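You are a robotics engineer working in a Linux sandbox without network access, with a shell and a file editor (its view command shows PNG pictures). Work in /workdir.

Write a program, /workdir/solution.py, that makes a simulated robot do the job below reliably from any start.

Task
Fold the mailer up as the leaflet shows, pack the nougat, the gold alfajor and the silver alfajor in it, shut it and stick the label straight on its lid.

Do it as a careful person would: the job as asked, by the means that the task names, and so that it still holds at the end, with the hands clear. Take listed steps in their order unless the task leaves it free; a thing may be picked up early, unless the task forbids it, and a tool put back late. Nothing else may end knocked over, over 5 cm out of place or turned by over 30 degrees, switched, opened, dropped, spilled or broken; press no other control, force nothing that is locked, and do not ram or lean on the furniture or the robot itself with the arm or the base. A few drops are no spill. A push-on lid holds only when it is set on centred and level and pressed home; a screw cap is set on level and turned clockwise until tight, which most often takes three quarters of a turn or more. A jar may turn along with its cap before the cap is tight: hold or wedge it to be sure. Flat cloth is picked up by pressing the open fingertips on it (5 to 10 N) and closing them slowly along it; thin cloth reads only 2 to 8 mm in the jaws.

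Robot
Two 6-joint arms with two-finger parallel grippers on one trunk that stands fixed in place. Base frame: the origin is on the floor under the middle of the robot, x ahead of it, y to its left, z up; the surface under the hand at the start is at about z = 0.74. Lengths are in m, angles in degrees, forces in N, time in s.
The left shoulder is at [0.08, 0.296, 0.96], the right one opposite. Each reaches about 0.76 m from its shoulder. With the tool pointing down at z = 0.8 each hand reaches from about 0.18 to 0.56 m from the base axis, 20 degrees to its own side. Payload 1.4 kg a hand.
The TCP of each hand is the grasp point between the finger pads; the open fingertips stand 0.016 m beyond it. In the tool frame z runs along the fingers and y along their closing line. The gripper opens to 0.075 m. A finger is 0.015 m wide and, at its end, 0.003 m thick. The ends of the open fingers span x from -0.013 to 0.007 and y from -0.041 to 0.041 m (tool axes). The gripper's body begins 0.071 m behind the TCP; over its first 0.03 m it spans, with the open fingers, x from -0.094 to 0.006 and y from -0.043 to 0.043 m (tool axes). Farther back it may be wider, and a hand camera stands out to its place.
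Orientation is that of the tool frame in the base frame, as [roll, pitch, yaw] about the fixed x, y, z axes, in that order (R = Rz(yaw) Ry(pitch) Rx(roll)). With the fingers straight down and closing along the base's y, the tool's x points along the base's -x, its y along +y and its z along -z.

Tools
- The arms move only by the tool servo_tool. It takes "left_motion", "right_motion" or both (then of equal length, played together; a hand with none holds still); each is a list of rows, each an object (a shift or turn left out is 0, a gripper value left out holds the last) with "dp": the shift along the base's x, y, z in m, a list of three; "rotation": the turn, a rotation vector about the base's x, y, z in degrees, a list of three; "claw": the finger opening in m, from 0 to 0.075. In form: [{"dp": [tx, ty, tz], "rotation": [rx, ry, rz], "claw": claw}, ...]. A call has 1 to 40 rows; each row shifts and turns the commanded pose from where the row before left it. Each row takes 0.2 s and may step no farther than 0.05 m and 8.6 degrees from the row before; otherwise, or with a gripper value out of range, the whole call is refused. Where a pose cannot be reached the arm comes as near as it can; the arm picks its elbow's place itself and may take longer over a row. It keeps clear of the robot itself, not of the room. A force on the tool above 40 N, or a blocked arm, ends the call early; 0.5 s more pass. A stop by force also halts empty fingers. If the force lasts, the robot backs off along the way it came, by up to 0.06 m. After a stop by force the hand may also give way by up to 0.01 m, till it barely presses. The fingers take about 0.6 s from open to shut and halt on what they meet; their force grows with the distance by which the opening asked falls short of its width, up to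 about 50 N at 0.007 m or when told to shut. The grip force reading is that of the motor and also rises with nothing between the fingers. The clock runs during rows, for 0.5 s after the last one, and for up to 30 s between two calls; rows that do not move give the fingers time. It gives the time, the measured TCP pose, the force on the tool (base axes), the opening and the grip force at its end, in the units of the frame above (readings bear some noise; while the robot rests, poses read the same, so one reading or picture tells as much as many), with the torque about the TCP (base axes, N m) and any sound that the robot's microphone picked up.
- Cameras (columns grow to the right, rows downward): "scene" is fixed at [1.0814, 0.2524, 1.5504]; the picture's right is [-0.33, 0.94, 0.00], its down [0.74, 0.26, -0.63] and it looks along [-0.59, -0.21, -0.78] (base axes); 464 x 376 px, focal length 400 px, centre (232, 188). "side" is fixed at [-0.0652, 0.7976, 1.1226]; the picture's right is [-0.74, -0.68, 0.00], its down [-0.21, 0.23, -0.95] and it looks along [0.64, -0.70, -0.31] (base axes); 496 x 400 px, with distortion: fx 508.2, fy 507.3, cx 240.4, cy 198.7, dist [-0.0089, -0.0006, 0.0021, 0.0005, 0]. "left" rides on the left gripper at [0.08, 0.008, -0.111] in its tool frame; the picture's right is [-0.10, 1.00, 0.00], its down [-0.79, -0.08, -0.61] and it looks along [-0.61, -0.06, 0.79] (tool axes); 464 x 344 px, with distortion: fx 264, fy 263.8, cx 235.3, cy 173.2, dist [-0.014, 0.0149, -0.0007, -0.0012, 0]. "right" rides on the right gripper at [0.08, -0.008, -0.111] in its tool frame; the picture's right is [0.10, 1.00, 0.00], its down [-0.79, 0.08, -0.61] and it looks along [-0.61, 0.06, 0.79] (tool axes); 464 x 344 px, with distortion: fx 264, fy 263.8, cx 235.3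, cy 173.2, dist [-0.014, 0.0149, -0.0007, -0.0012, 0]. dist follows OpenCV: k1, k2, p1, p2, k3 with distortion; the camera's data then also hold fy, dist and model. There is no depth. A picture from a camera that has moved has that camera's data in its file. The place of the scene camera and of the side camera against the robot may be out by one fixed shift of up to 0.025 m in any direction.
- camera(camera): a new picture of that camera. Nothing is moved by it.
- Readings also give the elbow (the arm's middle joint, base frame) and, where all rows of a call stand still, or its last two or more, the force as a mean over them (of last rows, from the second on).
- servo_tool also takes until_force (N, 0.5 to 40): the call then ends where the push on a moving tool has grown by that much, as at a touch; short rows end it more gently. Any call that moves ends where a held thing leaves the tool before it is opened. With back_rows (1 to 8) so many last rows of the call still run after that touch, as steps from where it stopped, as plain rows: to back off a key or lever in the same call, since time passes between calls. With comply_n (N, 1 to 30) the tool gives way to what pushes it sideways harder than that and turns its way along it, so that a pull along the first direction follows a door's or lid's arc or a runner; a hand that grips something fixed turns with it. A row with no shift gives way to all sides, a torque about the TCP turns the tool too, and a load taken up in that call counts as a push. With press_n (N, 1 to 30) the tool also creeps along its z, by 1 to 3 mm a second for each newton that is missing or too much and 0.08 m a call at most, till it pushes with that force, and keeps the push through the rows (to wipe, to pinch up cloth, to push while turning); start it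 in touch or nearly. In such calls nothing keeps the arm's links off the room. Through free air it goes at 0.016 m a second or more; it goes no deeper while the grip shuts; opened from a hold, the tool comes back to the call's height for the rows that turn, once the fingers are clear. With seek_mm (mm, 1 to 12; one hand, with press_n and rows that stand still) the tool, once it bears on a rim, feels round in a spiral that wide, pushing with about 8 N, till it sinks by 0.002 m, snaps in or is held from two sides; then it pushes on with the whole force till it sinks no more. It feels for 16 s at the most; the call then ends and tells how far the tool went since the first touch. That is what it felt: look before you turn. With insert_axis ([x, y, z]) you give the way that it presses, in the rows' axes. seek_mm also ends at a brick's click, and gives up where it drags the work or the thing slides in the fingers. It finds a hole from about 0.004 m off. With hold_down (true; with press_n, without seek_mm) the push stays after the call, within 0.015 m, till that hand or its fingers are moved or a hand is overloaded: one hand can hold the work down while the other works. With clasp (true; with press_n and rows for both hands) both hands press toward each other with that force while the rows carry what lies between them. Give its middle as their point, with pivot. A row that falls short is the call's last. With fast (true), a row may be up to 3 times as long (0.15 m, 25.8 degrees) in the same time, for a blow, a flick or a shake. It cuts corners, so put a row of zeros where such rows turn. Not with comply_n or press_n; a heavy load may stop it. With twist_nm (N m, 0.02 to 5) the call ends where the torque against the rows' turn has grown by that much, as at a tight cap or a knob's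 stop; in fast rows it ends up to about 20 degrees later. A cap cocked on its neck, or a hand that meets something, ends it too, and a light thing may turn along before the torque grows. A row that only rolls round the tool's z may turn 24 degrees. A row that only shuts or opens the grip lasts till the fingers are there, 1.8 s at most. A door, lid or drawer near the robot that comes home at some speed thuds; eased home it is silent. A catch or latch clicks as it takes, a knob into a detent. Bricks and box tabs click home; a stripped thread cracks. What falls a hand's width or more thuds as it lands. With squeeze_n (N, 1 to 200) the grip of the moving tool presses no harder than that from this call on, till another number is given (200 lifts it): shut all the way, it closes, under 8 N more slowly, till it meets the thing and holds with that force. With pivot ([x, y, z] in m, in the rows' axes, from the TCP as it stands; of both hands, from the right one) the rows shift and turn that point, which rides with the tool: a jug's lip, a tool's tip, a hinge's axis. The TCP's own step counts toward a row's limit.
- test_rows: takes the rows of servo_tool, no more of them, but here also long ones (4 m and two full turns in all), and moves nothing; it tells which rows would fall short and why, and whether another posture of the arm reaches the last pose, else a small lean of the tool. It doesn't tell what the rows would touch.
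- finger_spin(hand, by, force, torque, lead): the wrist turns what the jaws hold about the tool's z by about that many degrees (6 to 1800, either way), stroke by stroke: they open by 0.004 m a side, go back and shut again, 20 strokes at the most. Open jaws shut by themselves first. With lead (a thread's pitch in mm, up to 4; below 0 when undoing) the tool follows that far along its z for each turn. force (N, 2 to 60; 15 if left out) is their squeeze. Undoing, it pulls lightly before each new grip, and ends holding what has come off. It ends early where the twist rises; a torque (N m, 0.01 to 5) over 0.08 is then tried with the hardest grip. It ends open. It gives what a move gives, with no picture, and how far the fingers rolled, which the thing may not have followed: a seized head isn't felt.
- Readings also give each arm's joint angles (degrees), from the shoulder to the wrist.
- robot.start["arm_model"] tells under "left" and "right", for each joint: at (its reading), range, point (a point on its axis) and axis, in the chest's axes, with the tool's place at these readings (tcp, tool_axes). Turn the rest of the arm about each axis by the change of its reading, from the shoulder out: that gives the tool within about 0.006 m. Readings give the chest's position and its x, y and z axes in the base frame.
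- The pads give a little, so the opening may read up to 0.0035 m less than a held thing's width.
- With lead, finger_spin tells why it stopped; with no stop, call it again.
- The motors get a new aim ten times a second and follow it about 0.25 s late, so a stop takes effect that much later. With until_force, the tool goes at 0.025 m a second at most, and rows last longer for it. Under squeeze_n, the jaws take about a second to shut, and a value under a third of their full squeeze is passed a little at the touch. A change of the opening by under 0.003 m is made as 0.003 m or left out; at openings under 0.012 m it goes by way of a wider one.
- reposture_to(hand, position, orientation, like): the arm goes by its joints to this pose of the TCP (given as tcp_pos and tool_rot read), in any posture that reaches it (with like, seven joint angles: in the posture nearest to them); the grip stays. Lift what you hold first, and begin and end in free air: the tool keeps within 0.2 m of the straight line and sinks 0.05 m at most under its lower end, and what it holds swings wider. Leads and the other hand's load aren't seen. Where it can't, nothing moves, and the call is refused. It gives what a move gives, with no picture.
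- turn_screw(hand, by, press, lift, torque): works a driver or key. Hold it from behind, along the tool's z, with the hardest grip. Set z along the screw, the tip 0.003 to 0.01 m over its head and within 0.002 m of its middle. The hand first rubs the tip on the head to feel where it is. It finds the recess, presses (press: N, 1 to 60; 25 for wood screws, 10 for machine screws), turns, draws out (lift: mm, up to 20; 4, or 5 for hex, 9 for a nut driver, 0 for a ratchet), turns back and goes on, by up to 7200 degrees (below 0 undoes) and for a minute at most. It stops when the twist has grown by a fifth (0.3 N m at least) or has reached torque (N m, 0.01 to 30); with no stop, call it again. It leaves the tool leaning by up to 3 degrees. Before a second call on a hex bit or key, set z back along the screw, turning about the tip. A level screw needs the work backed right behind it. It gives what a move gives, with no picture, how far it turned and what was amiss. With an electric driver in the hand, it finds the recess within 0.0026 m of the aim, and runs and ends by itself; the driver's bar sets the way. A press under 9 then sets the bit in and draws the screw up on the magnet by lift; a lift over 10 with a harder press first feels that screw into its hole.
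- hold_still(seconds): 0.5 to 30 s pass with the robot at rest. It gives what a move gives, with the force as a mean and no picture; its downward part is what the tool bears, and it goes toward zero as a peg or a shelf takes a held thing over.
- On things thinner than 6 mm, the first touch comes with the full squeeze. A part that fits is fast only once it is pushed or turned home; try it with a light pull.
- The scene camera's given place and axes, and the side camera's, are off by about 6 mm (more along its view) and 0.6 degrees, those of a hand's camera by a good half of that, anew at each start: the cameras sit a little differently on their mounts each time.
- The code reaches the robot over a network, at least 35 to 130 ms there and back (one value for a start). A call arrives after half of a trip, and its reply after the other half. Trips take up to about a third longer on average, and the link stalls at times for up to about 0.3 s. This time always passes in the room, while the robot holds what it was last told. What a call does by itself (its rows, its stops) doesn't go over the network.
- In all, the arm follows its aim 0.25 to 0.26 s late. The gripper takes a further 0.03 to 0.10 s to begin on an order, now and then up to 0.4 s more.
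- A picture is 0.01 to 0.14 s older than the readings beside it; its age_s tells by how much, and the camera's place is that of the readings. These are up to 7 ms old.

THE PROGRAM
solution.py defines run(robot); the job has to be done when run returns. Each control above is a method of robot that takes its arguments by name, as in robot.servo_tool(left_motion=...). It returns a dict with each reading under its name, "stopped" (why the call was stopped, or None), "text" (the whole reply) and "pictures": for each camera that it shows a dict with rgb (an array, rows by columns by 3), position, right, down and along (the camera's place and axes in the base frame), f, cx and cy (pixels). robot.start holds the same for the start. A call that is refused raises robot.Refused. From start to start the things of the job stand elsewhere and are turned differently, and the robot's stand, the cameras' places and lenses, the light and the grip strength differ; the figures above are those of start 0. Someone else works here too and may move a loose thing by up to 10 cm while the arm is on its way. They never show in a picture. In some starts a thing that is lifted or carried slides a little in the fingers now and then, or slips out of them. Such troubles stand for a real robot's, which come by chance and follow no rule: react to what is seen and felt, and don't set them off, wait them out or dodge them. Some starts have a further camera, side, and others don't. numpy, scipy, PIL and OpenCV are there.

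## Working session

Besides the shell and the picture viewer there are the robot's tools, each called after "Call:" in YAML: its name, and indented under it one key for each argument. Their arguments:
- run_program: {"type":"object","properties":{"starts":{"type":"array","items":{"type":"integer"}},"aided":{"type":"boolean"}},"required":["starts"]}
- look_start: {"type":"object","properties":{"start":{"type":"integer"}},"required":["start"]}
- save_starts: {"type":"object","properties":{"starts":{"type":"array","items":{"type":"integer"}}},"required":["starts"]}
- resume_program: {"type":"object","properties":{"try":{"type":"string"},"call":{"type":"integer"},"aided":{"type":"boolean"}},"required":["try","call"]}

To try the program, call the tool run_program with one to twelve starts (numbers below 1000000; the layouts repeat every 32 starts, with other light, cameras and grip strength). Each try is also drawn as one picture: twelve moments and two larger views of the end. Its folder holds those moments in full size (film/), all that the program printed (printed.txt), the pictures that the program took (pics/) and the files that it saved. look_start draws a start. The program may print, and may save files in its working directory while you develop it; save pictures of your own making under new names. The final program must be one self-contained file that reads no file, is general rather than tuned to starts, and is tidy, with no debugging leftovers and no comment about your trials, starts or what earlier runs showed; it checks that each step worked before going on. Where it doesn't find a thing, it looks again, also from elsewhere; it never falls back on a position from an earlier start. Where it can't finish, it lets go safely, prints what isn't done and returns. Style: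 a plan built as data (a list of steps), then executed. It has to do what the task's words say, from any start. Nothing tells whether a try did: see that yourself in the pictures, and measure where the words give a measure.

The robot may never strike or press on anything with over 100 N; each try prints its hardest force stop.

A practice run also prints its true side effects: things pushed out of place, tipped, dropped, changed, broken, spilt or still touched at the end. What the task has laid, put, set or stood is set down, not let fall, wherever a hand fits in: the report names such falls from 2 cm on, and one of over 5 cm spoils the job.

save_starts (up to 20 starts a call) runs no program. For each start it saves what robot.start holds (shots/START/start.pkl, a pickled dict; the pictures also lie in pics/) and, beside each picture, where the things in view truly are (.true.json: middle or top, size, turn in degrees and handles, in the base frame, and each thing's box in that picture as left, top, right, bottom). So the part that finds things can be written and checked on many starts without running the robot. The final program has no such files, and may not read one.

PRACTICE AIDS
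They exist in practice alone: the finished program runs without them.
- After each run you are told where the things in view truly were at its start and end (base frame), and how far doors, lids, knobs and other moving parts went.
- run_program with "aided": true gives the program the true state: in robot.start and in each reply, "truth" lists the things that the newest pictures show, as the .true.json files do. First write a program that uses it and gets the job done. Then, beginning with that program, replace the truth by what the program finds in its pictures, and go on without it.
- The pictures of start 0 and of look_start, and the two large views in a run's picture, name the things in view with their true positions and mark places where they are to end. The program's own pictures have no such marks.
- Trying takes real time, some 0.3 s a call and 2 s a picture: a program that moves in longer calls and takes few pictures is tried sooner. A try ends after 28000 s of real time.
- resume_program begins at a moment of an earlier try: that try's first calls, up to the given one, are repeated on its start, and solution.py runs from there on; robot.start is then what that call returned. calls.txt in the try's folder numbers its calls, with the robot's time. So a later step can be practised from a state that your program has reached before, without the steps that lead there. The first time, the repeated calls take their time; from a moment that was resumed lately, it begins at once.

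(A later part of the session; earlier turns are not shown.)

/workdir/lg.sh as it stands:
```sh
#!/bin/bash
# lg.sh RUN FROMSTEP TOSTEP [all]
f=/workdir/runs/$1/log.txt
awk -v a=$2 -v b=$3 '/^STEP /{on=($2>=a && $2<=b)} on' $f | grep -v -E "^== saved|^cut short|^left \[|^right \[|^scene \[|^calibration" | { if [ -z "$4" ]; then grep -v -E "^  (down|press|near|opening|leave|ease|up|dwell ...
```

```bash
cd /workdir; grep -n "== saved r[lr] " runs/076_start192/log.txt runs/076_start229/log.txt | cut -c1-120; awk '/^STEP 23/{on=1} on' runs/076_start192/log.txt | head -60 | cut -c1-200
```

```text
runs/076_start192/log.txt:236:== saved rr call 335 sim 676 real 1262 {'camera': [130, 104, 130, 0], 'servo_tool': [168, 
runs/076_start192/log.txt:273:== saved rl call 377 sim 796 real 1456 {'camera': [145, 115, 145, 0], 'servo_tool': [186, 
runs/076_start229/log.txt:245:== saved rr call 369 sim 729 real 1312 {'camera': [147, 122, 147, 0], 'servo_tool': [185, 
runs/076_start229/log.txt:298:== saved rl call 411 sim 846 real 1489 {'camera': [159, 130, 159, 0], 'servo_tool': [206, 
STEP 23 Roll
PLAN Roll  ['left', 30] cost 21.39 worst 0.86 3 low u=0.00821 u=0.0253 low pitch=25.1 pitch=47 low roll=60 roll=48.5 call 370
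   [371 test_rows] every row is in reach
  look [(261, 301), (137, 184), (24, 92)] err -0.6 -0.4 1.4 Lfe 84/?
  tip under lift l off[ 1 0 -2] F[-1.9 0. -0. ] r off[-5 -2 -5] F[-0.5 0.1 -9.6] Li4 Lo51 Lt5 M[0.367, 0.167, 0.742] 2
  push roll l off[-8 1 -5] F[ 0.8 2.6 -2. ] Li48 Lt99 M[0.368, 0.167, 0.741] 1
== saved rl call 377 sim 796 real 1456 {'camera': [145, 115, 145, 0], 'servo_tool': [186, 579, 0, 672], 'test_rows': [26, 82, 0, 0], 'hold_still': [18, 166, 0, 122], 'reposture_to': [2, 3, 0, 2]}
  close shut l off[-11 -4 -11] F[-2.8 2.7 7.1] Li66 Lt97 M[0.365, 0.172, 0.745] 2
  sq 0.0194 6 l off[-10 -4 -11] F[-2.7 2.7 7. ] Li66 Lt97 M[0.365, 0.172, 0.745] 2
  close shut l off[-10 -1 -11] F[-3.6 1.9 8.3] Li69 Lt94 M[0.364, 0.175, 0.746] 2
  sq 0.0196 6 l off[-10 -1 -11] F[-3.4 1.8 7.8] Li69 Lt94 M[0.364, 0.175, 0.746] 2
  close shut l off[-10  0 -11] F[-3.6 1.7 7.6] Li70 Lt94 M[0.363, 0.176, 0.746] 2
  sq 0.0196 6 l off[-10  0 -10] F[-3.5 1.7 7.4] Li70 Lt94 M[0.363, 0.176, 0.746] 2
  close shut l off[-5 0 -6] F[-4.  1.4 6.5] Li72 M[0.363, 0.176, 0.746] 2
  sq 0.0176 6 l off[-5 0 -6] F[-3.4 1.3 5.9] Li72 M[0.363, 0.176, 0.746] 2
  close shut l off[ -9  1 -10] F[-4.  1.4 7.6] Li80 Lt87 M[0.362, 0.176, 0.746] 2
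  sq 0.0176 8 l off[-9 1 -9] F[-3.5 1.4 7. ] Li80 Lt87 M[0.362, 0.177, 0.746] 2
  close shut l off[-6 1 -6] F[-3.  1.1 5.2] Li79 Lt87 M[0.361, 0.176, 0.746] 2
  sq 0.0166 6 l off[-6 1 -6] F[-2.8 1.1 4.9] Li79 Lt87 M[0.361, 0.177, 0.746] 2
  close shut l off[-11  2 -11] F[-4.  1.2 8.2] Lt80 Rt93 M[0.36, 0.177, 0.747] 2
  sq 0.0162 6 l off[-11  2 -11] F[-3.7 1.2 7.9] Lt80 Rt93 M[0.36, 0.177, 0.747] 2
  close shut l off[-5 2 -5] F[-2.2 0.9 3.7] Lt80 Rt93 M[0.361, 0.177, 0.746] 2
  sq 0.0146 6 l off[-6 2 -5] F[-1.6 0.9 3. ] Lt80 Rt93 M[0.36, 0.177, 0.746] 2
  close shut l off[ -9  2 -10] F[-3.7 1.  7.3] Lt78 Ri87 Rt93 M[0.36, 0.177, 0.746] 2
  sq 0.0148 6 l off[ -9  2 -10] F[-3.6 1.  7. ] Lt78 Ri87 Rt93 M[0.36, 0.177, 0.746] 2
  close shut l off[-5 2 -5] F[-3.2 0.7 4.6] Lt79 Ri87 Rt93 M[0.36, 0.176, 0.745] 1
  sq 0.0144 6 l off[-5 2 -5] F[-2.8 0.7 4.2] Lt79 Ri87 Rt93 M[0.36, 0.176, 0.745] 2
  close shut l off[-3 2 -2] F[-1.4 0.8 1.9] Lt81 Ri87 Rt93 M[0.361, 0.175, 0.744] 1
  sq 0.0134 4 l off[-3 2 -2] F[-1.1 0.8 1.4] Lt78 Ri87 Rt93 M[0.361, 0.175, 0.744] 1
  close shut l off[-9 2 -9] F[-2.5 0.8 5.3] Li93 Lt78 Ri87 Rt94 M[0.36, 0.176, 0.745] 2
  sq 0.0146 7 l off[-9 2 -9] F[-2.1 0.8 4.9] Li93 Lt78 Ri87 Rt94 M[0.36, 0.176, 0.745] 2
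  close shut l off[-5 2 -5] F[-3.5 1.  5.6] Lt79 Ri87 Rt94 M[0.36, 0.176, 0.745] 1
  sq 0.0140 7 l off[-5 2 -5] F[-3.  0.9 5.2] Lt78 Ri87 Rt94 M[0.359, 0.176, 0.745] 1
  close shut l off[-10  2 -9] F[-1.5 0.8 4.3] Li96 Lt76 Ri86 Rt94 M[0.358, 0.176, 0.746] 2
  sq 0.0140 6 l off[-10  2 -9] F[-1.4 0.8 4.1] Li96 Lt76 Ri86 Rt94 M[0.358, 0.176, 0.746] 2
  close shut l off[-9 2 -7] F[-0.8 0.8 2.6] Li95 Lt76 Ri86 Rt94 M[0.359, 0.176, 0.745] 2
  sq 0.0138 6 l off[-10  2 -7] F[-0.3 0.7 2. ] Li96 Lt76 Ri86 Rt94 M[0.359, 0.176, 0.745] 2
  close shut l off[-10  2 -9] F[-2.  1.  4.5] Li97 Lt75 Ri86 Rt94 M[0.359, 0.176, 0.745] 1
  sq 0.0132 8 l off[-10  2 -9] F[-1.9 1.  4.4] Li97 Lt75 Ri86 Rt94 M[0.359, 0.176, 0.745] 1
  close shut l off[-6 2 -6] F[-3.1 1.  5.1] Li94 Lt76 Ri86 Rt94 M[0.359, 0.176, 0.745] 1
  sq 0.0136 6 l off[-6 2 -6] F[-2.6 1.  4.5] Li95 Lt76 Ri86 Rt94 M[0.358, 0.176, 0.745] 1
  close shut l off[-5 2 -4] F[-1.5 0.9 2.2] Li96 Lt76 Ri86 Rt94 M[0.358, 0.176, 0.745] 1
  sq 0.0128 6 l off[-5 2 -3] F[-0.9 0.9 1.6] Li97 Lt75 Ri86 Rt94 M[0.358, 0.176, 0.745] 1
  close shut l off[-12  2 -9] F[-1.2 0.9 3.7] Li100 Lt73 Ri86 Rt94 M[0.357, 0.176, 0.745] 2
  sq 0.0128 7 l off[-12  2 -9] F[-1.1 0.9 3.5] Li100 Lt73 Ri86 Rt94 M[0.357, 0.176, 0.745] 2
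  close shut l off[-5 2 -3] F[-0.8 0.9 1. ] Li95 Lt76 Ri86 Rt94 M[0.359, 0.175, 0.744] 1
  sq 0.0118 6 l off[-5 2 -2] F[ 0.2 0.9 -0.4] Li100 Lt73 Ri86 Rt94 M[0.359, 0.175, 0.744] 1
  leave   l off[-4 1 0] F[ 1.7 0.2 -3.1] Lbe86 Li58 Lo51 Lt56 Ri86 Rt94 M[0.359, 0.173, 0.742] 0
  look [(216, 230), (74, 99), (17, 83)] err 0.2 0.6 0.6 Lfe 84/? Lbe 88/86 Lo 50/51 Lt 82/56 Li 33/58 Ro 94/90 Rt 90/94 Ri 90/86
PLAN Roll  ['left', 0] cost 23.63 worst 1.00 1 low u=0.00552 u=0.0261 low pitch=38 pitch=47 low roll=45.6 roll=46.6 call 462
  key tip ['left', 'right'] [(0.0, 0), (0.0, 0), (0.0, 0), (0.0, 0), (0.06, 34), (1.0, 20), (0.0, 0)] ['r:right front ear']
  key under ['left', 'right'] [(0.0, 0), (0.0, 0), (0.0, 0), (0.0, 0), (0.0, 0), (1.0, 20), (0.0, 0)] ['r:right front ear']
  key under ['left', 'right'] [(0.0, 0), (0.0, 0), (0.0, 0), (0.0, 0), (0.0, 0), (1.0, 20), (0.0, 0)] ['r:right front ear']
  key lift ['left', 'right'] [(0.0, 0), (0.0, 0), (0.0, 0), (0.0, 0), (0.0, 0), (1.0, 20), (0.0, 0)] ['r:right front ear']
  key lift ['left', 'right'] [(0.0, 0), (0.0, 0), (0.0, 0), (0.0, 0), (0.16, 2), (1.0, 20), (0.0, 0)] ['r:right front ear']
  key push ['left'] [(0.0, 0), (0.0, 0), (0.44, 10), (1.0, 20), (0.0, 0)] ['r:right front ear']
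  key roll ['left'] [(0.0, 0), (0.0, 0), (0.21, 35), (1.0, 20), (0.0, 0)] ['r:right front ear']
  key roll ['left'] [(0.0, 0), (0.0, 0), (0.2, 35), (1.0, 20), (0.0, 0)] ['r:right front ear']
  key roll ['left'] [(0.0, 0), (0.0, 0), (0.22, 34), (1.0, 20), (0.0, 0)] ['r:right front ear']
  key roll ['left'] [(0.0, 0), (0.0, 0), (0.21, 34), (1.0, 20), (0.46, 39)] ['r:right front ear']
```

```bash
cd /workdir; cat /tmp/drags.py | head -30; python3 /tmp/drags.py 2>/dev/null | grep -E "^07[56]" | cut -c1-200 | head -90
```

```text
import re,glob,sys
for f in sorted(glob.glob('/workdir/runs/*/log.txt')):
    L=open(f).read().split('\n'); plan=None; p0=None; n=0
    for l in L:
        if l.startswith('PLAN Drag'): plan=l
        m=re.match(r'\s+(near|drag)\s.*?(noug|gold|silv)\w*\[([-0-9.]+), ([-0-9.]+)',l)
        if m and plan:
            p=(float(m.group(3)),float(m.group(4)))
            if m.group(1)=='near': p0=p
            elif p0:
                d=((p[0]-p0[0])**2+(p[1]-p0[1])**2)**.5; n+=1
                if n<8 or d>0.02: print(f.split('/')[-2],m.group(2),p0,'moved %.3f'%d,re.sub(r'.*array\(\[(.*?),  ?0\. *\]\).*(turn=\S+ lean=\S+).*',r'\1 \2',plan),re.search(r'off\[.*?\] F\[.*?\]',l).group(0))
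                p0=None
        if l.startswith('STEP') and 'Drag' not in l: plan=None
075_start193 noug (0.612, 0.329) moved 0.041 -0.04,  0.   turn=-25.3 lean=35 off[-4 0 -3] F[-1.8 -0.3 -3.2]
075_start194 noug (0.713, 0.381) moved 0.144 -0.17,  0.   turn=100 lean=35 off[-1 -1 -2] F[-1.8 -0.2 -3.3]
075_start194 silv (0.643, -0.093) moved 0.046 -0.  , -0.17 turn=62.9 lean=27.6 off[-14 -15 -18] F[-0.1 -0.2 -0.7]
075_start194 silv (0.641, -0.139) moved 0.035 -0.044 , -0.1642 turn=-52.5 lean=25.1 off[-16 -11 -18] F[ 0.3 -0.4 -1.2]
075_start194 silv (0.632, -0.173) moved 0.038 -0.044 , -0.1642 turn=-49.2 lean=23.8 off[-14 -12 -18] F[-0. -0.4 -0.9]
075_start194 silv (0.622, -0.21) moved 0.029 -0.0311, -0.1159 turn=-48.5 lean=22.6 off[-15 -11 -18] F[ 0.1 -0.6 -0.4]
075_start194 silv (0.613, -0.238) moved 0.036 -0.06  , -0.1039 turn=4.22 lean=24.4 off[-21 -11 -18] F[-0.1 0.1 0.3]
075_start197 noug (0.694, 0.323) moved 0.107 -0.12,  0.   turn=49.5 lean=35 off[-4 -2 -1] F[-1.2 0.1 -4.6]
075_start202 noug (0.684, 0.225) moved 0.168 -0.17,  0.   turn=39.8 lean=36.2 off[-5 -1 -5] F[-2.3 0.2 -1.8]
076_start198 noug (0.746, 0.279) moved 0.043 -0.1642,  0.044  turn=100 lean=37.5 off[-14 -5 -15] F[-1.3 0.6 -1.9]
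076_start198 noug (0.71, 0.286) moved 0.025 -0.1642,  0.044  turn=-92.5 lean=35 off[-15 -5 -14] F[-0.1 0.8 -3.8]
076_start198 noug (0.686, 0.292) moved 0.169 -0.1642,  0.044  turn=100 lean=35 off[-1 -4 -1] F[-2.7 0.6 -2.2]
076_start201 noug (0.718, 0.327) moved 0.165 -0.17,  0.   turn=100 lean=35 off[ 1 -2 -1] F[-3.5 0.2 -1.6]
076_start203 noug (0.569, 0.258) moved 0.038 -0.0346,  0.02   turn=-12.5 lean=35 off[-2 0 -3] F[-2.  0.8 -2.3]
076_start203 gold (0.24, -0.184) moved 0.000 0.0693, 0.04   turn=-90.5 lean=10 off[ 8 1 -1] F[-0.  0.1 -0.4]
076_start203 gold (0.24, -0.184) moved 0.000 0.12, 0.   turn=-91.2 lean=10 off[ 7 -2 -2] F[ 0.  0.1 -0.8]
076_start203 gold (0.24, -0.184) moved 0.000 0.044 , 0.1642 turn=-92 lean=10 off[ 0 3 -3] F[-0.1 -0.1 0.3]
076_start203 gold (0.24, -0.184) moved 0.000 0.12, 0.   turn=-91.4 lean=10 off[ 7 -2 -2] F[ 0.2 0. -0.4]
076_start203 gold (0.24, -0.184) moved 0.001 0.044 , 0.1642 turn=-92 lean=10 off[-1 2 -3] F[-0. -0. -0.1]
076_start203 gold (0.241, -0.183) moved 0.000 0.044 , 0.1642 turn=-91.7 lean=10 off[-1 2 -3] F[-0.2 -0.1 0.2]
076_start205 noug (0.735, 0.351) moved 0.147 -0.17,  0.   turn=100 lean=35 off[-5 -1 3] F[ 2.4 -0. -8. ]
076_start222 noug (0.772, 0.15) moved 0.001 -0.1642,  0.044  turn=65.5 lean=53.3 off[-13  2 -18] F[-0.3 -0.2 -2.3]
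076_start222 noug (0.771, 0.15) moved 0.005 -0.1642,  0.044  turn=54.3 lean=59.1 off[-12  2 -18] F[-0.2 -0.2 -2.5]
076_start222 noug (0.766, 0.15) moved 0.000 -0.1642,  0.044  turn=54.8 lean=54.8 off[-12  2 -18] F[-1.3 0.2 -1.6]
076_start222 noug (0.766, 0.15) moved 0.003 -0.1642,  0.044  turn=55.4 lean=57.9 off[-11  1 -18] F[-1.5 0.2 -1.1]
076_start222 noug (0.763, 0.15) moved 0.002 -0.1642,  0.044  turn=62.1 lean=53.3 off[-11  2 -18] F[-1.5 0.3 -0.7]
076_start222 noug (0.761, 0.151) moved 0.001 -0.1642,  0.044  turn=63.8 lean=52 off[ 0 -1 0] F[ 5.1 -1.6 -5.7]
076_start222 noug (0.761, 0.15) moved 0.010 -0.1472,  0.085  turn=66.6 lean=51.8 off[-11  2 -17] F[-1.8 0.6 -1.1]
076_start222 noug (0.751, 0.153) moved 0.160 -0.1472,  0.085  turn=-100 lean=43.8 off[-1 1 -3] F[-2.4 0.7 -2.5]
076_start222 noug (0.615, 0.237) moved 0.080 -0.0693, -0.04   turn=25.2 lean=35 off[-2 -1 -2] F[-1.3 -0.8 -2.9]
076_start222 noug (0.545, 0.199) moved 0.038 -0.04,  0.   turn=55.2 lean=35 off[-2 0 -3] F[-2.4 0.3 -2.5]
076_start229 noug (0.694, 0.323) moved 0.105 -0.12,  0.   turn=13.8 lean=35 off[-2 0 -1] F[-1.3 0.1 -3.9]
076_start229 noug (0.589, 0.325) moved 0.040 -0.04,  0.   turn=38.8 lean=35 off[-3 0 -2] F[-0.7 0.1 -4.4]
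076_start229 noug (0.549, 0.326) moved 0.040 -0.04,  0.   turn=-10.5 lean=35 off[-3 -1 -1] F[-1.1 0. -4.4]
076_start229 noug (0.509, 0.325) moved 0.040 -0.02  ,  0.0346 turn=-13.8 lean=35 off[-4 2 -1] F[-0.3 1.4 -4.2]
076_start243 noug (0.726, 0.246) moved 0.163 -0.1642,  0.044  turn=100 lean=35 off[-4 -3 -1] F[-1.6 0.3 -3.1]
076_start243 gold (0.238, -0.167) moved 0.000 0.0693, 0.04   turn=-90 lean=10 off[8 3 0] F[-0.1 -0.3 -0.1]
076_start243 gold (0.238, -0.167) moved 0.000 0.044 , 0.1642 turn=-92.2 lean=10 off[ 1 4 -1] F[ 0.2 0.3 -0.9]
076_start243 gold (0.238, -0.167) moved 0.000 0.044 , 0.1642 turn=-93.4 lean=10 off[ 0 4 -2] F[ 0.3 0.1 -0.6]
076_start243 gold (0.238, -0.167) moved 0.000 0.044 , 0.1642 turn=-93.5 lean=10 off[ 1 5 -1] F[ 0.2 0.2 -0.8]
076_start243 gold (0.238, -0.167) moved 0.000 0.044 , 0.1642 turn=-93.5 lean=10 off[ 0 4 -2] F[ 0.1 0. -0.2]
076_start243 gold (0.238, -0.167) moved 0.000 0.044 , 0.1642 turn=-93.5 lean=10 off[ 0 4 -3] F[ 0. -0.2 0.3]
076_start251 noug (0.636, 0.274) moved 0.119 -0.1159, -0.0311 turn=18.1 lean=35 off[-6 2 0] F[ 0.3 -1.1 -6.5]
076_start255 noug (0.73, 0.266) moved 0.160 -0.17,  0.   turn=-100 lean=35 off[-1 2 -2] F[-2. -0.5 -2.6]
```

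```bash
cd /workdir; cat /tmp/prys.py | head -30; python3 /tmp/prys.py 076 | cut -c1-260
```

```text
import sys,re,glob,math
short={'front':'f','right back ear':'Rbe','left back ear':'Lbe'}
rows=[]
for d in sys.argv[1:]:
  for f in sorted(glob.glob(f'/workdir/runs/{d}*/log.txt')):
    cur=None
    for line in open(f):
        m=re.match(r"PLAN Pry ([a-z ]+?) \['(\w+)', (-?\d+), (\d+)\]",line)
        if m: cur=dict(run=f.split('/')[3][-3:],p=short[m[1]],roll=int(m[4]),looks=[],op=[]); rows.append(cur); continue
        if line.startswith(('PLAN','STEP')): cur=None
        if not cur: continue
        p=cur['p']
        if line.startswith('  look'):
            m=re.search(r'\b'+p+r' (-?\d+)/(-?\d+|\?)',line); cur['looks'].append((m[1],m[2]) if m else ('0','0'))
        elif line.startswith('  opening'): cur['op']+=[float(x) for x in line.split()[1:]]
        elif line.startswith('  roll'):
            m=re.search(r'\b'+p+r'(-?\d+)',line); cur['peak']=m[1] if m else '0/90'
for r in rows:
    if len(r['op'])==3 and len(r['looks'])>=2:
        L=0.0727 if r['p']=='f' else 0.0488
        b=max(float(r['looks'][0][0]),0); reach=L*math.cos(math.radians(b)); o=r['op'][1]; spare=min(max(o-reach,.0045),.007); d=o-reach-spare
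        rel=math.degrees(math.acos(min(1,(r['op'][2]-d*math.cos(math.radians(r['roll'])))/L)))
        print(r['run'],r['p'],'begin',*r['looks'][0],'roll',r['roll'],'open %.4f shut %.4f end %.4f empty %.4f'%(o,r['op'][0],r['op'][2],o-.021),'| rel %.0f pred %.0f'%(rel,rel+r['roll']),'peak',r.get('peak'),'after',*r['looks'][-1])
192 Rbe begin 0 0 roll 56 open 0.0618 shut 0.0512 end 0.0392 empty 0.0408 | rel 43 pred 99 peak 12 after 14 12
192 Rbe begin 14 12 roll 56 open 0.0603 shut 0.0554 end 0.0452 empty 0.0393 | rel 31 pred 87 peak 69 after 39 37
192 Rbe begin 39 37 roll 56 open 0.0509 shut 0.0276 end 0.0264 empty 0.0299 | rel 62 pred 118 peak 117 after 70 67
192 Lbe begin 0 0 roll 56 open 0.0618 shut 0.0588 end 0.0388 empty 0.0408 | rel 43 pred 99 peak 0/90 after 0 0
192 Lbe begin 0 0 roll 56 open 0.0618 shut 0.0540 end 0.0404 empty 0.0408 | rel 41 pred 97 peak 54 after 30 28
192 Lbe begin 30 28 roll 56 open 0.0554 shut 0.0486 end 0.0362 empty 0.0344 | rel 48 pred 104 peak 93 after 55 52
192 f begin 0 0 roll 48 open 0.0750 shut 0.0700 end 0.0676 empty 0.0540 | rel 18 pred 66 peak 51 after 26 25
192 f begin 26 25 roll 48 open 0.0750 shut 0.0682 end 0.0532 empty 0.0540 | rel 45 pred 93 peak 0/90 after 50 49
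195 Rbe begin 0 0 roll 38 open 0.0618 shut 0.0418 end 0.0401 empty 0.0408 | rel 44 pred 82 peak 0/90 after 3 4
195 Rbe begin 4 4 roll 38 open 0.0617 shut 0.0443 end 0.0441 empty 0.0407 | rel 36 pred 74 peak 45 after 20 21
195 Rbe begin 22 21 roll 56 open 0.0584 shut 0.0447 end 0.0399 empty 0.0374 | rel 42 pred 98 peak 82 after 40 45
195 Rbe begin 41 43 roll 56 open 0.0499 shut 0.0258 end 0.0258 empty 0.0289 | rel 63 pred 119 peak 122 after 72 70
195 Lbe begin 0 0 roll 56 open 0.0618 shut 0.0449 end 0.0422 empty 0.0408 | rel 37 pred 93 peak 56 after 26 29
195 Lbe begin 26 29 roll 56 open 0.0567 shut 0.0464 end 0.0428 empty 0.0357 | rel 36 pred 92 peak 72 after 42 39
195 f begin 0 0 roll 48 open 0.0750 shut 0.0703 end 0.0693 empty 0.0540 | rel 13 pred 61 peak 48 after 21 20
195 f begin 21 20 roll 48 open 0.0750 shut 0.0674 end 0.0588 empty 0.0540 | rel 36 pred 84 peak 80 after 45 44
198 Rbe begin 0 0 roll 56 open 0.0618 shut 0.0484 end 0.0451 empty 0.0408 | rel 31 pred 87 peak 56 after 30 29
198 Rbe begin 30 29 roll 56 open 0.0554 shut 0.0311 end 0.0321 empty 0.0344 | rel 54 pred 110 peak 103 after 61 59
198 Lbe begin 0 0 roll 56 open 0.0618 shut 0.0465 end 0.0461 empty 0.0408 | rel 29 pred 85 peak 56 after 32 29
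198 Lbe begin 32 29 roll 56 open 0.0545 shut 0.0313 end 0.0306 empty 0.0335 | rel 56 pred 112 peak 106 after 64 60
198 f begin 0 0 roll 48 open 0.0750 shut 0.0611 end 0.0543 empty 0.0540 | rel 40 pred 88 peak 0/90 after 2 1
198 f begin 2 1 roll 48 open 0.0750 shut 0.0603 end 0.0543 empty 0.0540 | rel 40 pred 88 peak 0/90 after 1 0
198 f begin 1 0 roll 48 open 0.0750 shut 0.0660 end 0.0536 empty 0.0540 | rel 41 pred 89 peak 0/90 after 3 1
198 f begin 3 1 roll 48 open 0.0750 shut 0.0647 end 0.0523 empty 0.0540 | rel 42 pred 90 peak 0/90 after 3 1
198 f begin 3 1 roll 48 open 0.0750 shut 0.0571 end 0.0553 empty 0.0540 | rel 39 pred 87 peak 0/90 after 2 1
198 f begin 2 1 roll 48 open 0.0750 shut 0.0693 end 0.0546 empty 0.0540 | rel 40 pred 88 peak 0/90 after 1 0
198 f begin 1 0 roll 48 open 0.0750 shut 0.0631 end 0.0540 empty 0.0540 | rel 40 pred 88 peak 0/90 after 3 1
198 f begin 3 1 roll 48 open 0.0750 shut 0.0582 end 0.0532 empty 0.0540 | rel 41 pred 89 peak 0/90 after 2 1
198 f begin 2 1 roll 48 open 0.0750 shut 0.0670 end 0.0536 empty 0.0540 | rel 41 pred 89 peak 0/90 after 2 1
198 f begin 2 1 roll 48 open 0.0750 shut 0.0614 end 0.0549 empty 0.0540 | rel 39 pred 87 peak 0/90 after 3 1
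198 f begin 2 1 roll 48 open 0.0750 shut 0.0575 end 0.0547 empty 0.0540 | rel 39 pred 87 peak 0/90 after 1 0
198 f begin 1 0 roll 48 open 0.0750 shut 0.0673 end 0.0547 empty 0.0540 | rel 39 pred 87 peak 0/90 after 3 2
198 f begin 3 2 roll 48 open 0.0750 shut 0.0634 end 0.0546 empty 0.0540 | rel 40 pred 88 peak 0/90 after 3 2
198 f begin 3 2 roll 48 open 0.0750 shut 0.0605 end 0.0543 empty 0.0540 | rel 40 pred 88 peak 0/90 after 3 2
198 f begin 3 2 roll 48 open 0.0750 shut 0.0693 end 0.0530 empty 0.0540 | rel 42 pred 90 peak 1 after 3 2
198 f begin 3 2 roll 48 open 0.0750 shut 0.0642 end 0.0526 empty 0.0540 | rel 42 pred 90 peak 0/90 after 4 3
198 f begin 4 3 roll 48 open 0.0750 shut 0.0595 end 0.0546 empty 0.0540 | rel 40 pred 88 peak 0/90 after 4 2
198 f begin 4 2 roll 48 open 0.0750 shut 0.0681 end 0.0679 empty 0.0540 | rel 18 pred 66 peak 52 after 27 26
198 f begin 27 26 roll 40 open 0.0750 shut 0.0590 end 0.0540 empty 0.0540 | rel 45 pred 85 peak 81 after 45 45
201 Rbe begin 0 0 roll 56 open 0.0618 shut 0.0544 end 0.0374 empty 0.0408 | rel 46 pred 102 peak 9 after 10 9
201 Rbe begin 10 9 roll 56 open 0.0611 shut 0.0565 end 0.0459 empty 0.0401 | rel 29 pred 85 peak 65 after 36 35
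201 Rbe begin 36 35 roll 56 open 0.0526 shut 0.0298 end 0.0293 empty 0.0316 | rel 58 pred 114 peak 107 after 64 61
201 Lbe begin 0 0 roll 56 open 0.0618 shut 0.0543 end 0.0382 empty 0.0408 | rel 44 pred 100 peak 12 after 14 12
201 Lbe begin 14 12 roll 56 open 0.0604 shut 0.0526 end 0.0450 empty 0.0394 | rel 31 pred 87 peak 70 after 41 38
201 f begin 0 0 roll 48 open 0.0750 shut 0.0703 end 0.0604 empty 0.0540 | rel 32 pred 80 peak 50 after 26 25
201 f begin 26 25 roll 48 open 0.0750 shut 0.0673 end 0.0540 empty 0.0540 | rel 44 pred 92 peak 0/90 after 50 49
203 Rbe begin 0 0 roll 56 open 0.0618 shut 0.0483 end 0.0398 empty 0.0408 | rel 42 pred 98 peak 20 after 16 20
203 Rbe begin 19 20 roll 56 open 0.0590 shut 0.0458 end 0.0420 empty 0.0380 | rel 38 pred 94 peak 80 after 43 45
203 Lbe begin 0 0 roll 56 open 0.0618 shut 0.0421 end 0.0420 empty 0.0408 | rel 38 pred 94 peak 54 after 30 28
203 Lbe begin 29 28 roll 56 open 0.0557 shut 0.0448 end 0.0329 empty 0.0347 | rel 53 pred 109 peak 102 after 63 58
203 f begin 0 0 roll 48 open 0.0750 shut 0.0664 end 0.0542 empty 0.0540 | rel 40 pred 88 peak 0/90 after 0 0
203 f begin 1 0 roll 48 open 0.0750 shut 0.0699 end 0.0692 empty 0.0540 | rel 14 pred 62 peak 47 after 22 23
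203 f begin 22 23 roll 48 open 0.0750 shut 0.0703 end 0.0524 empty 0.0540 | rel 44 pred 92 peak 0/90 after 50 50
205 Rbe begin 0 0 roll 56 open 0.0618 shut 0.0490 end 0.0454 empty 0.0408 | rel 31 pred 87 peak 55 after 30 28
205 Rbe begin 30 28 roll 56 open 0.0554 shut 0.0316 end 0.0308 empty 0.0344 | rel 56 pred 112 peak 105 after 62 60
205 Lbe begin 0 0 roll 56 open 0.0618 shut 0.0521 end 0.0392 empty 0.0408 | rel 43 pred 99 peak 0/90 after 0 0
205 Lbe begin 0 0 roll 56 open 0.0618 shut 0.0507 end 0.0378 empty 0.0408 | rel 45 pred 101 peak 9 after 10 9
205 Lbe begin 10 9 roll 56 open 0.0611 shut 0.0543 end 0.0437 empty 0.0401 | rel 34 pred 90 peak 67 after 39 36
205 Lbe begin 39 36 roll 56 open 0.0507 shut 0.0277 end 0.0272 empty 0.0297 | rel 61 pred 117 peak 110 after 66 63
205 f begin 0 0 roll 48 open 0.0750 shut 0.0706 end 0.0661 empty 0.0540 | rel 22 pred 70 peak 48 after 24 23
205 f begin 23 23 roll 48 open 0.0750 shut 0.0672 end 0.0543 empty 0.0540 | rel 43 pred 91 peak 86 after 48 48
215 Rbe begin 0 0 roll 56 open 0.0618 shut 0.0476 end 0.0437 empty 0.0408 | rel 34 pred 90 peak 55 after 30 28
215 Rbe begin 29 28 roll 56 open 0.0555 shut 0.0423 end 0.0385 empty 0.0345 | rel 44 pred 100 peak 0/90 after 50 50
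215 Lbe begin 0 0 roll 56 open 0.0618 shut 0.0458 end 0.0455 empty 0.0408 | rel 30 pred 86 peak 56 after 30 29
215 Lbe begin 30 29 roll 56 open 0.0555 shut 0.0473 end 0.0318 empty 0.0345 | rel 55 pred 111 peak 103 after 62 58
215 f begin 0 0 roll 48 open 0.0750 shut 0.0640 end 0.0640 empty 0.0540 | rel 26 pred 74 peak 47 after 23 23
215 f begin 22 23 roll 48 open 0.0750 shut 0.0675 end 0.0567 empty 0.0540 | rel 39 pred 87 peak 83 after 46 46
222 Rbe begin 0 0 roll 56 open 0.0618 shut 0.0483 end 0.0448 empty 0.0408 | rel 32 pred 88 peak 56 after 30 29
222 Rbe begin 30 29 roll 56 open 0.0554 shut 0.0423 end 0.0392 empty 0.0344 | rel 43 pred 99 peak 0/90 after 53 51
222 Lbe begin 0 0 roll 56 open 0.0618 shut 0.0518 end 0.0395 empty 0.0408 | rel 42 pred 98 peak 1 after 1 1
222 Lbe begin 1 1 roll 56 open 0.0618 shut 0.0483 end 0.0448 empty 0.0408 | rel 32 pred 88 peak 56 after 31 29
222 Lbe begin 31 29 roll 56 open 0.0550 shut 0.0497 end 0.0318 empty 0.0340 | rel 54 pred 110 peak 103 after 62 58
222 f begin 0 0 roll 48 open 0.0750 shut 0.0703 end 0.0658 empty 0.0540 | rel 22 pred 70 peak 49 after 24 24
222 f begin 24 24 roll 40 open 0.0750 shut 0.0672 end 0.0525 empty 0.0540 | rel 45 pred 85 peak 81 after 46 45
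229 Rbe begin 0 0 roll 56 open 0.0618 shut 0.0536 end 0.0384 empty 0.0408 | rel 44 pred 100 peak 9 after 10 9
229 Rbe begin 10 9 roll 56 open 0.0610 shut 0.0566 end 0.0456 empty 0.0400 | rel 30 pred 86 peak 64 after 13 34
229 Rbe begin 11 35 roll 56 open 0.0608 shut 0.0471 end 0.0365 empty 0.0398 | rel 47 pred 103 peak 101 after 53 50
229 Lbe begin 0 0 roll 56 open 0.0618 shut 0.0562 end 0.0372 empty 0.0408 | rel 46 pred 102 peak 5 after 5 5
229 Lbe begin 5 5 roll 56 open 0.0616 shut 0.0543 end 0.0464 empty 0.0406 | rel 28 pred 84 peak 61 after 34 32
229 Lbe begin 33 32 roll 56 open 0.0541 shut 0.0467 end 0.0300 empty 0.0331 | rel 57 pred 113 peak 106 after 64 61
229 f begin 0 0 roll 48 open 0.0750 shut 0.0676 end 0.0650 empty 0.0540 | rel 24 pred 72 peak 46 after 24 22
229 f begin 23 22 roll 48 open 0.0750 shut 0.0684 end 0.0540 empty 0.0540 | rel 43 pred 91 peak 87 after 50 48
243 Rbe begin 0 0 roll 56 open 0.0618 shut 0.0490 end 0.0453 empty 0.0408 | rel 31 pred 87 peak 55 after 26 28
243 Rbe begin 26 28 roll 56 open 0.0568 shut 0.0427 end 0.0393 empty 0.0358 | rel 42 pred 98 peak 0/90 after 51 50
243 Lbe begin 0 0 roll 56 open 0.0618 shut 0.0541 end 0.0396 empty 0.0408 | rel 42 pred 98 peak 0/90 after 1 0
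243 Lbe begin 0 0 roll 56 open 0.0618 shut 0.0458 end 0.0433 empty 0.0408 | rel 35 pred 91 peak 54 after 29 28
243 Lbe begin 28 28 roll 56 open 0.0559 shut 0.0461 end 0.0321 empty 0.0349 | rel 54 pred 110 peak 103 after 62 58
243 f begin 0 0 roll 48 open 0.0750 shut 0.0634 end 0.0633 empty 0.0540 | rel 27 pred 75 peak 47 after 23 22
243 f begin 23 22 roll 48 open 0.0750 shut 0.0677 end 0.0543 empty 0.0540 | rel 43 pred 91 peak 87 after 49 48
251 Rbe begin 0 0 roll 56 open 0.0618 shut 0.0447 end 0.0386 empty 0.0408 | rel 44 pred 100 peak 21 after 23 21
251 Rbe begin 22 21 roll 56 open 0.0583 shut 0.0458 end 0.0424 empty 0.0373 | rel 37 pred 93 peak 81 after 48 45
251 Lbe begin 0 0 roll 56 open 0.0618 shut 0.0489 end 0.0464 empty 0.0408 | rel 28 pred 84 peak 57 after 31 30
251 Lbe begin 31 30 roll 56 open 0.0547 shut 0.0325 end 0.0315 empty 0.0337 | rel 55 pred 111 peak 108 after 65 62
251 f begin 0 0 roll 48 open 0.0750 shut 0.0714 end 0.0556 empty 0.0540 | rel 38 pred 86 peak 5 after 6 6
251 f begin 7 6 roll 48 open 0.0750 shut 0.0731 end 0.0651 empty 0.0540 | rel 24 pred 72 peak 51 after 26 25
251 f begin 27 25 roll 48 open 0.0750 shut 0.0703 end 0.0536 empty 0.0540 | rel 45 pred 93 peak 0/90 after 48 47
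255 Rbe begin 0 0 roll 56 open 0.0618 shut 0.0490 end 0.0454 empty 0.0408 | rel 31 pred 87 peak 55 after 29 28
255 Rbe begin 29 28 roll 56 open 0.0555 shut 0.0521 end 0.0389 empty 0.0345 | rel 43 pred 99 peak 0/90 after 54 50
255 Lbe begin 0 0 roll 56 open 0.0618 shut 0.0524 end 0.0454 empty 0.0408 | rel 31 pred 87 peak 55 after 30 28
255 Lbe begin 29 28 roll 56 open 0.0557 shut 0.0507 end 0.0314 empty 0.0347 | rel 55 pred 111 peak 104 after 63 60
255 f begin 0 0 roll 48 open 0.0750 shut 0.0678 end 0.0678 empty 0.0540 | rel 18 pred 66 peak 47 after 23 23
255 f begin 23 23 roll 48 open 0.0750 shut 0.0664 end 0.0599 empty 0.0540 | rel 36 pred 84 peak 77 after 42 42
255 f begin 42 42 roll 48 open 0.0671 shut 0.0442 end 0.0434 empty 0.0461 | rel 57 pred 105 peak 100 after 57 56
```

```bash
cd /workdir; ./lg.sh 076_start198 10 10 all | grep -E "PLAN|press|roll  |opening|STEP" | cut -c1-150 | sed -E 's/Lbe[0-9]+ |Rbe[0-9]+ //g' | tail -48; for s in 192 195 205 215 255; do ./lg.sh 076_start$s 10 10 all | grep -E "PLAN|press|roll  |opening" | head -5 | cut -c1-150| sed -E 's/Lbe[0-9]+ |Rbe[0-9]+ //g'; done
```

```text
  roll    l off[-5 5 -2] F[ 0.5 -0.2 -10.5] M[0.411, 0.193] 5
  opening 0.0549
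PLAN Pry front ['left', -1, 48] worst 0.08 1 side=-0.597 along=0.0406 pitch=1.88 end pitch=31.1 call 308
  press   l off[-1 0 4] F[ -1.2  0.4 -16.3] f1 M[0.418, 0.191] 5
  opening 0.0575 0.075
  roll    l off[0 1 0] F[ 1.2 -0.7 4.7] Rfe1 M[0.415, 0.191] 5
  opening 0.0547
PLAN Pry front ['left', -1, 48] worst 0.09 1 side=-1 along=0.0411 pitch=2.23 end pitch=35.9 call 326
  press   l off[-1 0 3] F[ -1.5  0.2 -14.6] Rfe1 M[0.419, 0.192] 5
  opening 0.0673 0.075
  roll    l off[ 0 4 -3] F[ -1.  -0.5 -11.3] Rfe1 M[0.417, 0.192] 5
  opening 0.0547
PLAN Pry front ['left', -1, 48] worst 0.09 1 side=-0.154 along=0.0415 pitch=2.06 end pitch=34.6 call 342
  press   l off[-2 0 3] F[ -1.3  0.1 -15.6] f2 Rfe1 M[0.419, 0.19] 4
  opening 0.0634 0.075
  roll    l off[-3 4 -3] F[ 0.6 -0.3 -10.6] Rfe1 M[0.416, 0.19] 4
  opening 0.0546
PLAN Pry front ['left', -1, 48] worst 0.07 1 side=-0.443 along=0.0413 pitch=2.25 end pitch=32.3 call 357
  press   l off[-2 0 4] F[ -1.1  0.2 -15.9] f2 Rfe1 M[0.418, 0.189] 4
  opening 0.0605 0.075
  roll    l off[-6 4 -3] F[ 0.3  0.1 -10.6] Rfe1 M[0.416, 0.189] 4
  opening 0.0543
PLAN Pry front ['left', -1, 48] worst 0.10 1 side=-0.19 along=0.0414 pitch=1.85 end pitch=36.8 call 371
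  press   l off[-1 -1 2] F[ -1.3  0.3 -13.7] f2 Rfe1 M[0.421, 0.187] 4
  opening 0.0693 0.075
  roll    l off[ 3 4 -4] F[ -0.7 -0.4 -10.7] f1 Rfe1 M[0.418, 0.187] 4
  opening 0.053
PLAN Pry front ['left', -1, 48] worst 0.09 1 side=-0.248 along=0.0411 pitch=1.66 end pitch=34.8 call 385
  press   l off[-2 0 3] F[ -1.1  0.1 -14.6] f2 Rfe1 M[0.418, 0.186] 4
  opening 0.0642 0.075
  roll    l off[-3 6 -3] F[ -0.5 -0.5 -10.9] Rfe1 M[0.415, 0.186] 3
  opening 0.0526
STEP 10 Pry
PLAN Pry front ['left', -1, 48] worst 0.08 1 side=-0.712 along=0.041 pitch=1.76 end pitch=33.8 call 404
  press   l off[-1 -1 4] F[ -1.  0.3 -15.9] f3 Rfe1 M[0.416, 0.185] 4
  opening 0.0595 0.075
  roll    l off[-6 5 -2] F[ 0.8 -0. -10.6] b-0 Rfe1 M[0.414, 0.185] 4
  opening 0.0546
PLAN Pry front ['left', -1, 48] worst 0.09 1 side=-0.727 along=0.0408 pitch=2.28 end pitch=35.4 call 420
  press   l off[-3 0 2] F[ -1.2  0.1 -14.7] f2 Rfe1 M[0.416, 0.184] 4
  opening 0.0681 0.075
  roll    l off[-2 5 3] F[ -0.7 -1.1 -13. ] f52 Rfe1 M[0.413, 0.184] 4
  opening 0.0679
PLAN Pry front ['left', -1, 40] worst 0.06 4 side=-0.225 along=0.0401 pitch=1.77 end pitch=22.6 call 435
  press   l off[-3 1 2] F[ -1.6  0.2 -14.4] f26 Rfe1 Ro0 M[0.412, 0.184] 4
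  opening 0.059 0.075
  roll    l off[ 2 5 -2] F[ -1.  -0.9 -11.1] Rfe1 Ro0 M[0.412, 0.184] 4
  opening 0.054
PLAN Pry front ['left', -1, 48] worst 0.10 1 side=-0.241 along=0.0412 pitch=2.08 end pitch=31.7 call 188
  press   l off[-2 1 0] F[ -2.6  0.2 -12.8] Rfe0 M[0.366, 0.203] 4
  opening 0.07 0.075
  roll    l off[0 4 1] F[ -1.3 -0.8 -11.9] f51 Rfe0 M[0.366, 0.203] 4
  opening 0.0676
PLAN Pry front ['left', -1, 48] worst 0.62 1 side=-0.96 along=0.0584 pitch=2.16 end pitch=40 call 220
  press   l off[-2 -2 1] F[ -1.  -0.5 -13.8] b-0 Rt0 M[0.45, 0.077] -9
  opening 0.0703 0.075
  roll    l off[ 0 3 -1] F[ -0.9 -0.7 -11.6] f48 Rt0 M[0.449, 0.077] -9
  opening 0.0693
PLAN Pry front ['left', -1, 48] worst 0.05 1 side=0.416 along=0.0401 pitch=1.84 end pitch=12.4 call 200
  press   l off[-2 -1 0] F[ -0.7 -0. -12.7] b-0 M[0.41, 0.171] 5
  opening 0.0706 0.075
  roll    l off[0 1 2] F[ -1.1 -0.1 -13.6] f48 M[0.409, 0.171] 5
  opening 0.0661
PLAN Pry front ['left', -1, 48] worst 0.60 1 side=0.336 along=0.0504 pitch=11.9 end pitch=16.2 call 179
  press   l off[-3 0 1] F[ -1.2 -1. -14.8] b-0 M[0.36, 0.088] -5
  opening 0.064 0.075
  roll    l off[-4 1 3] F[ 0.3 -0.7 -11.5] f47 M[0.357, 0.089] -5
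  opening 0.064
PLAN Pry front ['left', -1, 48] worst 0.04 1 side=0.769 along=0.0404 pitch=2.01 end pitch=12.2 call 240
  press   l off[-3 1 -1] F[ -1.9 -0.5 -12.8] M[0.39, 0.159] 10
  opening 0.0678 0.075
  roll    l off[-1 3 0] F[ -1.2 -1. -11.8] f47 M[0.39, 0.158] 10
  opening 0.0678
```

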